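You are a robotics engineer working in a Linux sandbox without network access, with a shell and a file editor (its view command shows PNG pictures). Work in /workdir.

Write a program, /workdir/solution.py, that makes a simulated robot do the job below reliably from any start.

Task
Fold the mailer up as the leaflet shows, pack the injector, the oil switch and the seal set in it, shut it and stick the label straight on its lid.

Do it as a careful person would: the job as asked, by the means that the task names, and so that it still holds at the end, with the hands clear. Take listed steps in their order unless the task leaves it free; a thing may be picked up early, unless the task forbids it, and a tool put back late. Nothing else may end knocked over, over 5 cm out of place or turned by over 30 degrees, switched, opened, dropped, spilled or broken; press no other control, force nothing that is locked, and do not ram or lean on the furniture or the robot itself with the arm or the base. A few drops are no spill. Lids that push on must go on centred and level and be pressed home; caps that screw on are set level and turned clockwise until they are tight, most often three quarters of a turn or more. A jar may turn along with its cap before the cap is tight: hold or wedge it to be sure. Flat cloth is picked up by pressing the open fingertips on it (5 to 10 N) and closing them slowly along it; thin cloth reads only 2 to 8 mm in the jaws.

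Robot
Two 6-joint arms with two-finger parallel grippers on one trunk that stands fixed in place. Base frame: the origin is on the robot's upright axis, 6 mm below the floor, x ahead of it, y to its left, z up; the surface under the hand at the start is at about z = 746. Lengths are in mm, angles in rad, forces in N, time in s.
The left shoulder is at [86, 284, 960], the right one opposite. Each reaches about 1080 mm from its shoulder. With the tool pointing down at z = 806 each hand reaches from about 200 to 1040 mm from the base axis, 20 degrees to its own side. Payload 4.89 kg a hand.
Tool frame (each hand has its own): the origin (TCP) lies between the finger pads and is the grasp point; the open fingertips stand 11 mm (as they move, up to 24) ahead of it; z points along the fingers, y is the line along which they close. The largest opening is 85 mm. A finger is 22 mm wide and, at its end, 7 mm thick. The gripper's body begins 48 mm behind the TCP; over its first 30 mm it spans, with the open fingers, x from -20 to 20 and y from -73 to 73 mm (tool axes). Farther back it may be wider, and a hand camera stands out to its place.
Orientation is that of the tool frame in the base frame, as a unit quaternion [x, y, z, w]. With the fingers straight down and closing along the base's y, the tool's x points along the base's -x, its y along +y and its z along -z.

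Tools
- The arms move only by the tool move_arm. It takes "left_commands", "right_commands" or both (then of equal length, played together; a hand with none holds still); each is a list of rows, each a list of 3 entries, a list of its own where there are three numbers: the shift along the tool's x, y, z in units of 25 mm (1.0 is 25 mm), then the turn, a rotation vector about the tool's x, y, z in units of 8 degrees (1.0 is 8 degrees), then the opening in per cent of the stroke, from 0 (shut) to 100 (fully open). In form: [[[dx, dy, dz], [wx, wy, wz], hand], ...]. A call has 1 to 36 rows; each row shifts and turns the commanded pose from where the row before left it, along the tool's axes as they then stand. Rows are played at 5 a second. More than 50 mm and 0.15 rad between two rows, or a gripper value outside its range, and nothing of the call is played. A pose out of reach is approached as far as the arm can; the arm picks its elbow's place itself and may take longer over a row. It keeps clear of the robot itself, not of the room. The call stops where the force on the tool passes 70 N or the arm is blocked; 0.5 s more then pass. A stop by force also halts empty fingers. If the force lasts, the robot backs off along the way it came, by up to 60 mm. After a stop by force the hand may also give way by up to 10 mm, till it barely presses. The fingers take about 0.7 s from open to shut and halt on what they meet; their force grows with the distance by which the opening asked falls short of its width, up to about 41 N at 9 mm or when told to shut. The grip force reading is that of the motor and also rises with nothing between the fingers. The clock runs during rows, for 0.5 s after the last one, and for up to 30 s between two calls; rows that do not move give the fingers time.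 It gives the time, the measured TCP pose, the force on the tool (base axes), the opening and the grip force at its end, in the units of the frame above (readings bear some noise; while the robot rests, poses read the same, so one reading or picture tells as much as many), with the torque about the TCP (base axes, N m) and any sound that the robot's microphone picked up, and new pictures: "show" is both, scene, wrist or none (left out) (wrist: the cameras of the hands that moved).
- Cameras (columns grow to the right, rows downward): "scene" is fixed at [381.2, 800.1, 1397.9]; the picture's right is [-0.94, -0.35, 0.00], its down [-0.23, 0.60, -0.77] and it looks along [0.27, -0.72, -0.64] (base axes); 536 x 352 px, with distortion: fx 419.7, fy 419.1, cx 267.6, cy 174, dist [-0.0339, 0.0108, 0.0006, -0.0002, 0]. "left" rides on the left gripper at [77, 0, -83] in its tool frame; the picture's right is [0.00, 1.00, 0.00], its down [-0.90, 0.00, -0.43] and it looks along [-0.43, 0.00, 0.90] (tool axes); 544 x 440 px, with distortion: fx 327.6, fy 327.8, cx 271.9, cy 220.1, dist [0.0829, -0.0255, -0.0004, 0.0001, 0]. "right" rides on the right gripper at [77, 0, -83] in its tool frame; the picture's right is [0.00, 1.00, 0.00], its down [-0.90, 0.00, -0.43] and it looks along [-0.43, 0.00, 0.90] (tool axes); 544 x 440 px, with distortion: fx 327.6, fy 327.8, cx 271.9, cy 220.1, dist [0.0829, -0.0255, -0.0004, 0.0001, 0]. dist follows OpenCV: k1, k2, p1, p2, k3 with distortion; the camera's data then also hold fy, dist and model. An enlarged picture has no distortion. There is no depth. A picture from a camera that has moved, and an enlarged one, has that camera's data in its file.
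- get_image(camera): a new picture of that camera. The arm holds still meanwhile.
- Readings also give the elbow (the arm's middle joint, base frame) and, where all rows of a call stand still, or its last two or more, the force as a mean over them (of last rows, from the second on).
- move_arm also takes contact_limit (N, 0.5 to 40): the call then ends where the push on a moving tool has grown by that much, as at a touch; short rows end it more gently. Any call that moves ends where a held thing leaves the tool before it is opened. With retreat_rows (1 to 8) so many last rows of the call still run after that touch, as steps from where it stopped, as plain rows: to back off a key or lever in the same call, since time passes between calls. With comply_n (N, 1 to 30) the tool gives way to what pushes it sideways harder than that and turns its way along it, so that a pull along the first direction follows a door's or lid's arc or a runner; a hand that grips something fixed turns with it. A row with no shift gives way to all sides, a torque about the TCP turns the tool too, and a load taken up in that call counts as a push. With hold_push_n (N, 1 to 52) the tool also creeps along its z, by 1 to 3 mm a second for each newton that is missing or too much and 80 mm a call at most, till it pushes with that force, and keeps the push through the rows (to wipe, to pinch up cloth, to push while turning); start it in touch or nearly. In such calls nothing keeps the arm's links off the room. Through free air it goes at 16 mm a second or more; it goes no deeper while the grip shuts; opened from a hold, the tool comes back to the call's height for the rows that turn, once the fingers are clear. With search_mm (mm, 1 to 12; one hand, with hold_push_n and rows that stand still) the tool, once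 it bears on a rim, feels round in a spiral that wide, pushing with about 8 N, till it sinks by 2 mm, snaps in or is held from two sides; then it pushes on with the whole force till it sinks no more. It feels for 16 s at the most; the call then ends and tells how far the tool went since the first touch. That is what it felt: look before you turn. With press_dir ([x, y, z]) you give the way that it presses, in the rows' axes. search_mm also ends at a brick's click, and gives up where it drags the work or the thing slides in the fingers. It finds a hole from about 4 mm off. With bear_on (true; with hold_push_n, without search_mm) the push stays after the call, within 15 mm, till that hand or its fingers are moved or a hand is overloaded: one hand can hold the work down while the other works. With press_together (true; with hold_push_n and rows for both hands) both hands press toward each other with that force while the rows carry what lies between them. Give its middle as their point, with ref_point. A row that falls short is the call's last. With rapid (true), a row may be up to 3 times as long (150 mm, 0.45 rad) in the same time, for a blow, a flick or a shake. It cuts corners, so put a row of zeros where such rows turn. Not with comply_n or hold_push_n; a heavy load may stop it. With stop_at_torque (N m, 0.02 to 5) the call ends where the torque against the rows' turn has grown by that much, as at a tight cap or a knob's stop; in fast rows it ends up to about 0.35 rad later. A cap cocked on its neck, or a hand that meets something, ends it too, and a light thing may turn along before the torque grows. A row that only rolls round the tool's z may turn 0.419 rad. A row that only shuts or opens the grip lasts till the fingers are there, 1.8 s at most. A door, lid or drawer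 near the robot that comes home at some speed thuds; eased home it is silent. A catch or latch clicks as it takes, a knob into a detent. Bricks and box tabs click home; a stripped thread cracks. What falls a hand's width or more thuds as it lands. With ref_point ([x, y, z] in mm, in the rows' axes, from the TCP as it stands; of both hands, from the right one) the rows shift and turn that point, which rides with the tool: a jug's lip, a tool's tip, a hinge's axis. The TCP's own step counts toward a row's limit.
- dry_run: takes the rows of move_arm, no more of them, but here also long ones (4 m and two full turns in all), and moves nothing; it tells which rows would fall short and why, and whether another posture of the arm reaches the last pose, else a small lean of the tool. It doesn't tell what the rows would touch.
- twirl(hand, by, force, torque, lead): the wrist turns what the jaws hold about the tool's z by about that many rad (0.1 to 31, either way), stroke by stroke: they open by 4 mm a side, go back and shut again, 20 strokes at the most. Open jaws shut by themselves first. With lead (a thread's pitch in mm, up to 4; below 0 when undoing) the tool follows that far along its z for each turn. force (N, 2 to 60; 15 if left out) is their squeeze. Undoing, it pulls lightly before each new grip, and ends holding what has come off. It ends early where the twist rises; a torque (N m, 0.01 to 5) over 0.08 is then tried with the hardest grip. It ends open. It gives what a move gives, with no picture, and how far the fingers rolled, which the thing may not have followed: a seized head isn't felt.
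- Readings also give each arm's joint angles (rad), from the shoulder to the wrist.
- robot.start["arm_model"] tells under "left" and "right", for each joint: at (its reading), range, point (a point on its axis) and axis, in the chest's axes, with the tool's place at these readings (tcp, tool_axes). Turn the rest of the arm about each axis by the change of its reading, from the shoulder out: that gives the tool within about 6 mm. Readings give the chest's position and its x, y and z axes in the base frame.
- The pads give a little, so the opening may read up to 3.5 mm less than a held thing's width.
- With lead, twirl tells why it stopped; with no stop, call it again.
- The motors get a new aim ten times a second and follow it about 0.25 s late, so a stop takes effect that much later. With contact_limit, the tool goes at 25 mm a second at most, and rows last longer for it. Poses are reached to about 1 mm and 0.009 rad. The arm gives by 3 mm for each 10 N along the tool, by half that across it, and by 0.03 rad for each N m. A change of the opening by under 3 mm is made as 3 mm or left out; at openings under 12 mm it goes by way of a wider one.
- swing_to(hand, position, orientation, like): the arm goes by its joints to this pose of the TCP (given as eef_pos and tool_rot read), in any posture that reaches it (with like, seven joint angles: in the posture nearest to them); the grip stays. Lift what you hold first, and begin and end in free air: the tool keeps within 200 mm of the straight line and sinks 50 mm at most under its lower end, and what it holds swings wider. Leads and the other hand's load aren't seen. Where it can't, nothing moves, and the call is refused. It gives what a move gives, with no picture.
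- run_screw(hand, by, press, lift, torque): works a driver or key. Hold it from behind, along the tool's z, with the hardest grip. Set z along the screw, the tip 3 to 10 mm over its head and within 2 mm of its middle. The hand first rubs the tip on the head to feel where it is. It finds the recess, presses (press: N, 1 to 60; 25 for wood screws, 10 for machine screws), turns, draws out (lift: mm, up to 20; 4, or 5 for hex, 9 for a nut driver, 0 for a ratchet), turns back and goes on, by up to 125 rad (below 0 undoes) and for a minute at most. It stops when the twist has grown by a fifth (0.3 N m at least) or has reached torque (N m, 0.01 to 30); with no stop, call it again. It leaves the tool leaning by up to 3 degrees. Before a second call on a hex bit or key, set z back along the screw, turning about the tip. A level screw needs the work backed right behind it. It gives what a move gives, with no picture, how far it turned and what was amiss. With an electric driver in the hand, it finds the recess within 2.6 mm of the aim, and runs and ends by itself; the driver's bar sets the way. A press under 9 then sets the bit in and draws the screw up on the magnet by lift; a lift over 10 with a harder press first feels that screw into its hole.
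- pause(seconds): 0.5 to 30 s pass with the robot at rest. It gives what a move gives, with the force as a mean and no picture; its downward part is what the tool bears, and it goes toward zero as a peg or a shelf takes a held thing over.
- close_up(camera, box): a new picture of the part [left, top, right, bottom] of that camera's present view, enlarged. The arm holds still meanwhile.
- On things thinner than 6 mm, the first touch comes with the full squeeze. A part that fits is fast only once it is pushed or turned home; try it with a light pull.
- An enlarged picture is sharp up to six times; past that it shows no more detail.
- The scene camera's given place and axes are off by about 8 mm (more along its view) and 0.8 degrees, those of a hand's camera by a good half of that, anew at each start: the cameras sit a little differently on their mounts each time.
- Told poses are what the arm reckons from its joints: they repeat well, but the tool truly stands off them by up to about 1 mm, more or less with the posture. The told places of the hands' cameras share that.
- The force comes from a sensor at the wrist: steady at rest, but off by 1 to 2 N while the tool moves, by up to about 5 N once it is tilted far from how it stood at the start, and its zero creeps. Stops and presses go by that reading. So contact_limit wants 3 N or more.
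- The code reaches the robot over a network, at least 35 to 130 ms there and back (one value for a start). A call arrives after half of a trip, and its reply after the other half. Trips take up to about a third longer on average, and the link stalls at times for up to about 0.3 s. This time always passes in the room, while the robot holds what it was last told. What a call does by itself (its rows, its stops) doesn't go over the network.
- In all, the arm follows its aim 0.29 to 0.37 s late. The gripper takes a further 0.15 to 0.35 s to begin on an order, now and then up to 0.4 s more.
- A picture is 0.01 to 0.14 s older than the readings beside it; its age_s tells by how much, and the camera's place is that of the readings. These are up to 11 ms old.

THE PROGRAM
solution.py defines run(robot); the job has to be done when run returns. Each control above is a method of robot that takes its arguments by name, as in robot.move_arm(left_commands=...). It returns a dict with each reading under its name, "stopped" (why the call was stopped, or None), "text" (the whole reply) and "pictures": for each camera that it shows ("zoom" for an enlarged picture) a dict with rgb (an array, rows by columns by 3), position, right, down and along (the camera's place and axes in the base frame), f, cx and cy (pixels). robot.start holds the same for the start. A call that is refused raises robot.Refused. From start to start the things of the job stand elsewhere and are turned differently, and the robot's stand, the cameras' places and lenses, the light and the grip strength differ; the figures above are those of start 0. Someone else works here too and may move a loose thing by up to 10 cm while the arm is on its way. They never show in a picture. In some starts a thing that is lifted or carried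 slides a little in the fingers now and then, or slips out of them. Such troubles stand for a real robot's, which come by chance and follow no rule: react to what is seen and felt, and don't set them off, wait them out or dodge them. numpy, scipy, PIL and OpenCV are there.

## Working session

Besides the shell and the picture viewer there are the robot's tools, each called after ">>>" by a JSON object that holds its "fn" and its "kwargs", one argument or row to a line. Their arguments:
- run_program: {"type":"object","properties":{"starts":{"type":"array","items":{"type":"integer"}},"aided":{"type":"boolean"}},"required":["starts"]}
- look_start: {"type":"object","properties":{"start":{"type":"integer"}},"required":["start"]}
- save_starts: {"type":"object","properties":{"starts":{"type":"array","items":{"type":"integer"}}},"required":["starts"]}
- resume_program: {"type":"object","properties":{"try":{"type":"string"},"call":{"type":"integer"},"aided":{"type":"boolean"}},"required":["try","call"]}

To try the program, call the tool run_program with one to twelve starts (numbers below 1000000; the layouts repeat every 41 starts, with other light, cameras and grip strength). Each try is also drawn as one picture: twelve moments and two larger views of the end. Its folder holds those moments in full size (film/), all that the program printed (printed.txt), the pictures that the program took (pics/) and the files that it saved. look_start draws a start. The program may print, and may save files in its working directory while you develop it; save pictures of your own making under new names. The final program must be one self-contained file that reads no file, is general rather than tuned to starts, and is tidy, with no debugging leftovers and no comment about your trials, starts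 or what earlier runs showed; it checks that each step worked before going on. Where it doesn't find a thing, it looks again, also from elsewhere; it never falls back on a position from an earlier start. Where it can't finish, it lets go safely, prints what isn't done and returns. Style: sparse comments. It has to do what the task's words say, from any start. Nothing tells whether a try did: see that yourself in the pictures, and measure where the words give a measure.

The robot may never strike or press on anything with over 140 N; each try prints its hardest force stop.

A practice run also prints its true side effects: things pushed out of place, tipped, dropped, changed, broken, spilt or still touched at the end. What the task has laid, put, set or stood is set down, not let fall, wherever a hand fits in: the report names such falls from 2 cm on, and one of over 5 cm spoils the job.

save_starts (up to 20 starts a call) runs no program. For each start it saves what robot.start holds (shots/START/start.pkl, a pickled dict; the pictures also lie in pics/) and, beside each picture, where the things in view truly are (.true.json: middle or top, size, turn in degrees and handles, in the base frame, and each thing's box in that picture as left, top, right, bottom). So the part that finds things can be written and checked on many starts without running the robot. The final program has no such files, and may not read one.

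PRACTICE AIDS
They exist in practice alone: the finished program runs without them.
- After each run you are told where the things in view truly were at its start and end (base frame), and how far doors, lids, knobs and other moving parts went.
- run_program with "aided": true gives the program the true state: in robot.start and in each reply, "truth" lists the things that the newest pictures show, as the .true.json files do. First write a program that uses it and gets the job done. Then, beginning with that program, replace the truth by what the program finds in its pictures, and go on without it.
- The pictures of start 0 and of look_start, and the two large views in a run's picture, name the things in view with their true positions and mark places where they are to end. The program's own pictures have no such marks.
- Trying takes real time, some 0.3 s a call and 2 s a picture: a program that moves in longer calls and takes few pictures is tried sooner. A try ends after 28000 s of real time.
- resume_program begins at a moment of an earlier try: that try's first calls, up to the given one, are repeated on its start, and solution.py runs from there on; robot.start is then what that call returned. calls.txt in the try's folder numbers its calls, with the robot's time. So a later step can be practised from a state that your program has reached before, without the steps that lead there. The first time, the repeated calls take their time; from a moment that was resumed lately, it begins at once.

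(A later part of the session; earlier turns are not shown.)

View /tmp/a.png

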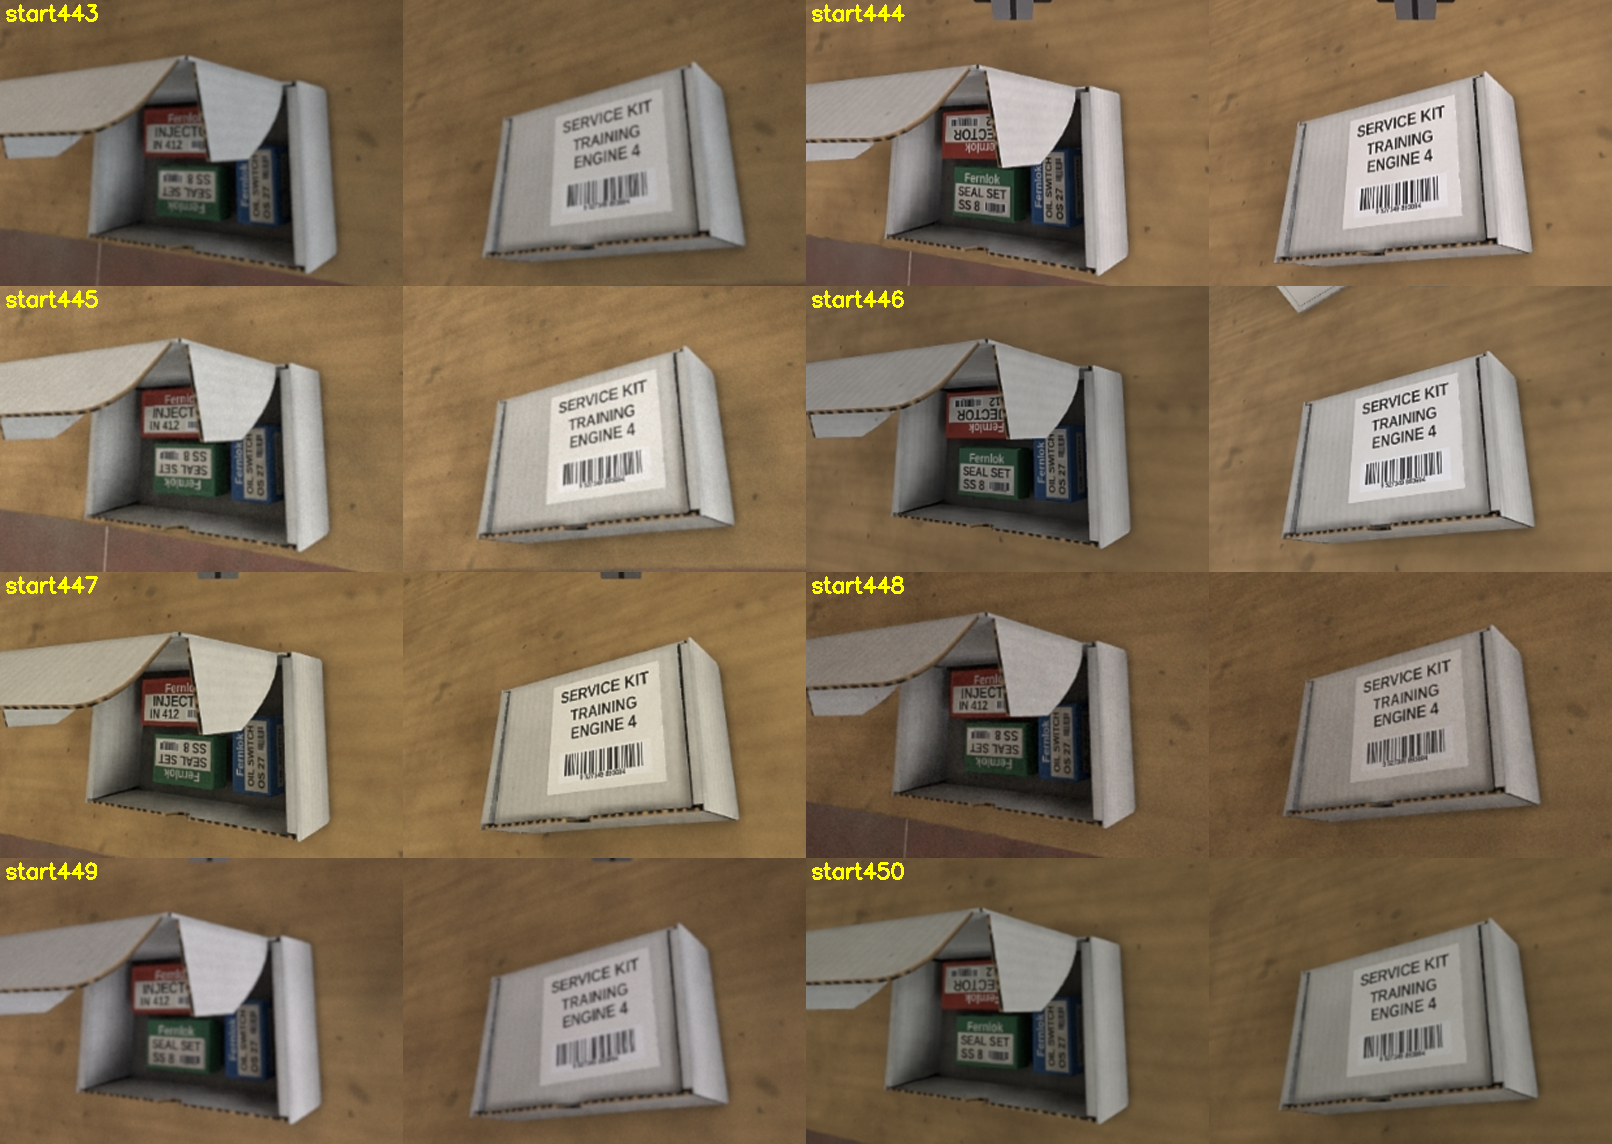

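View /tmp/b.png

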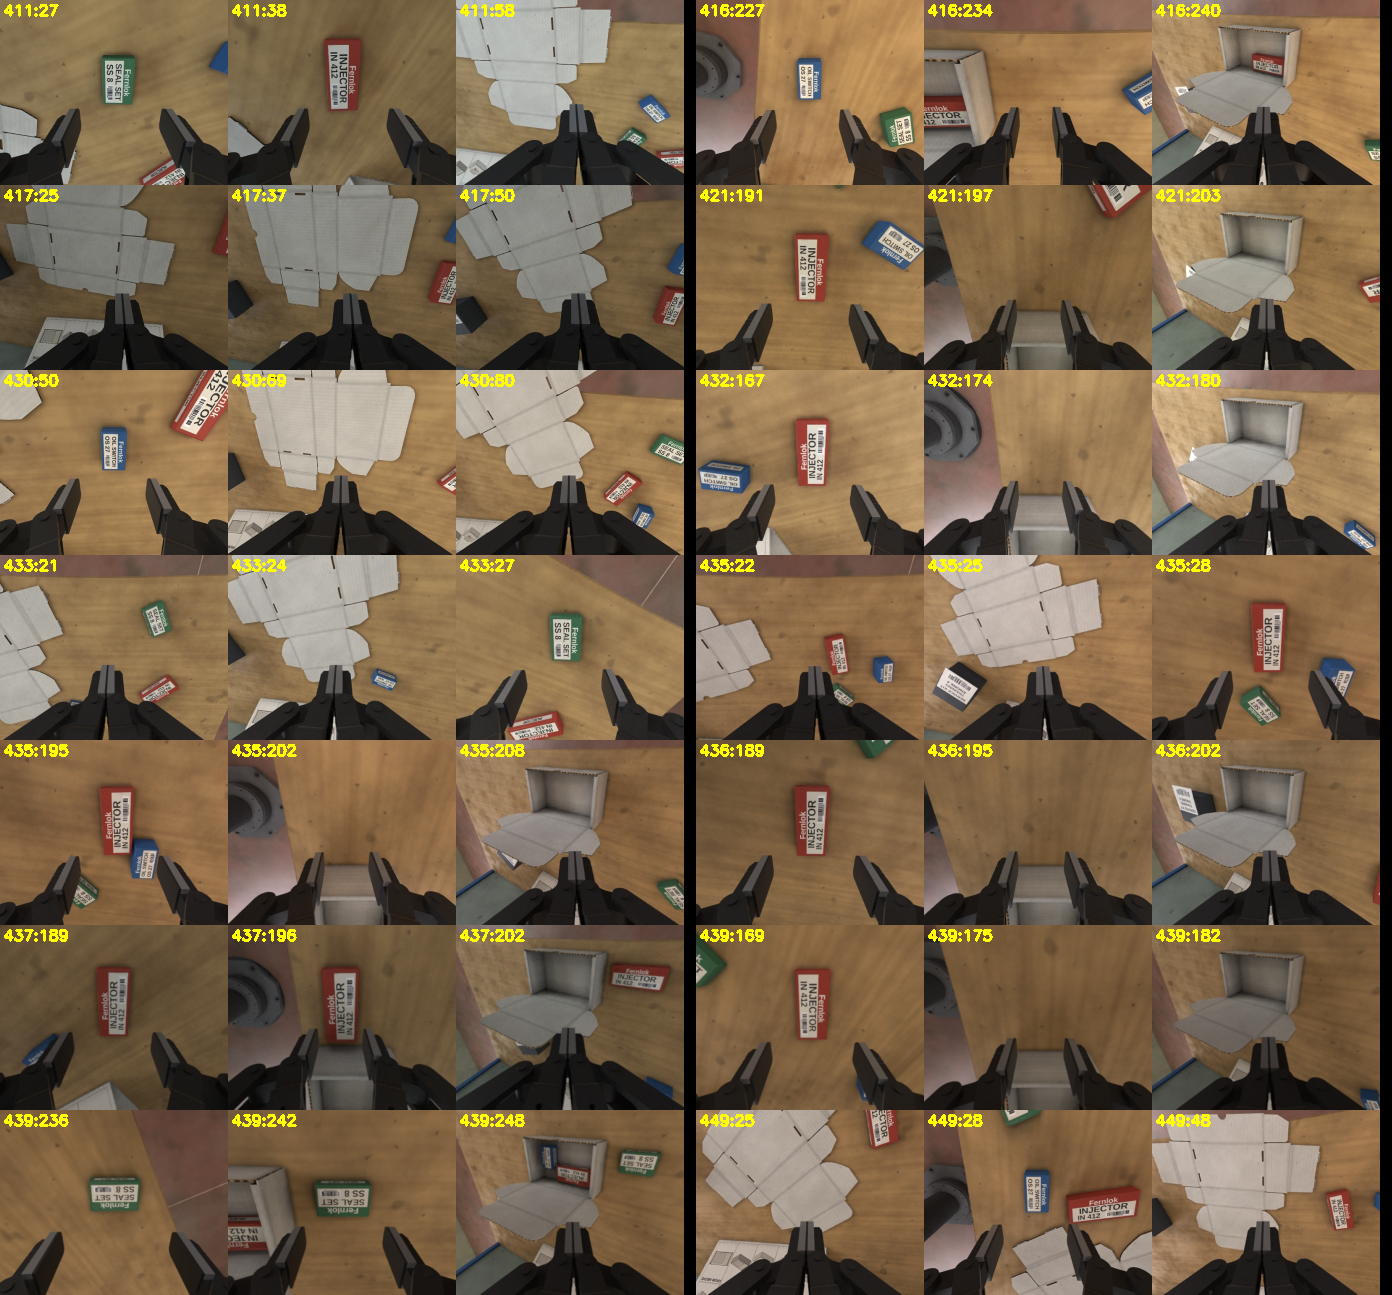

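```bash
cd /workdir && md5sum solution.py runs/0{77,78,79,80}_*/solution.py | cut -c1-32 | sort | uniq -c; grep -n -E "open\(|pickle|imwrite|imread|truth|np\.load" solution.py; python3 -m py_compile solution.py && echo ok
```

```text
     42 96049b26c1fd89b3132b89fc14613783
ok
```

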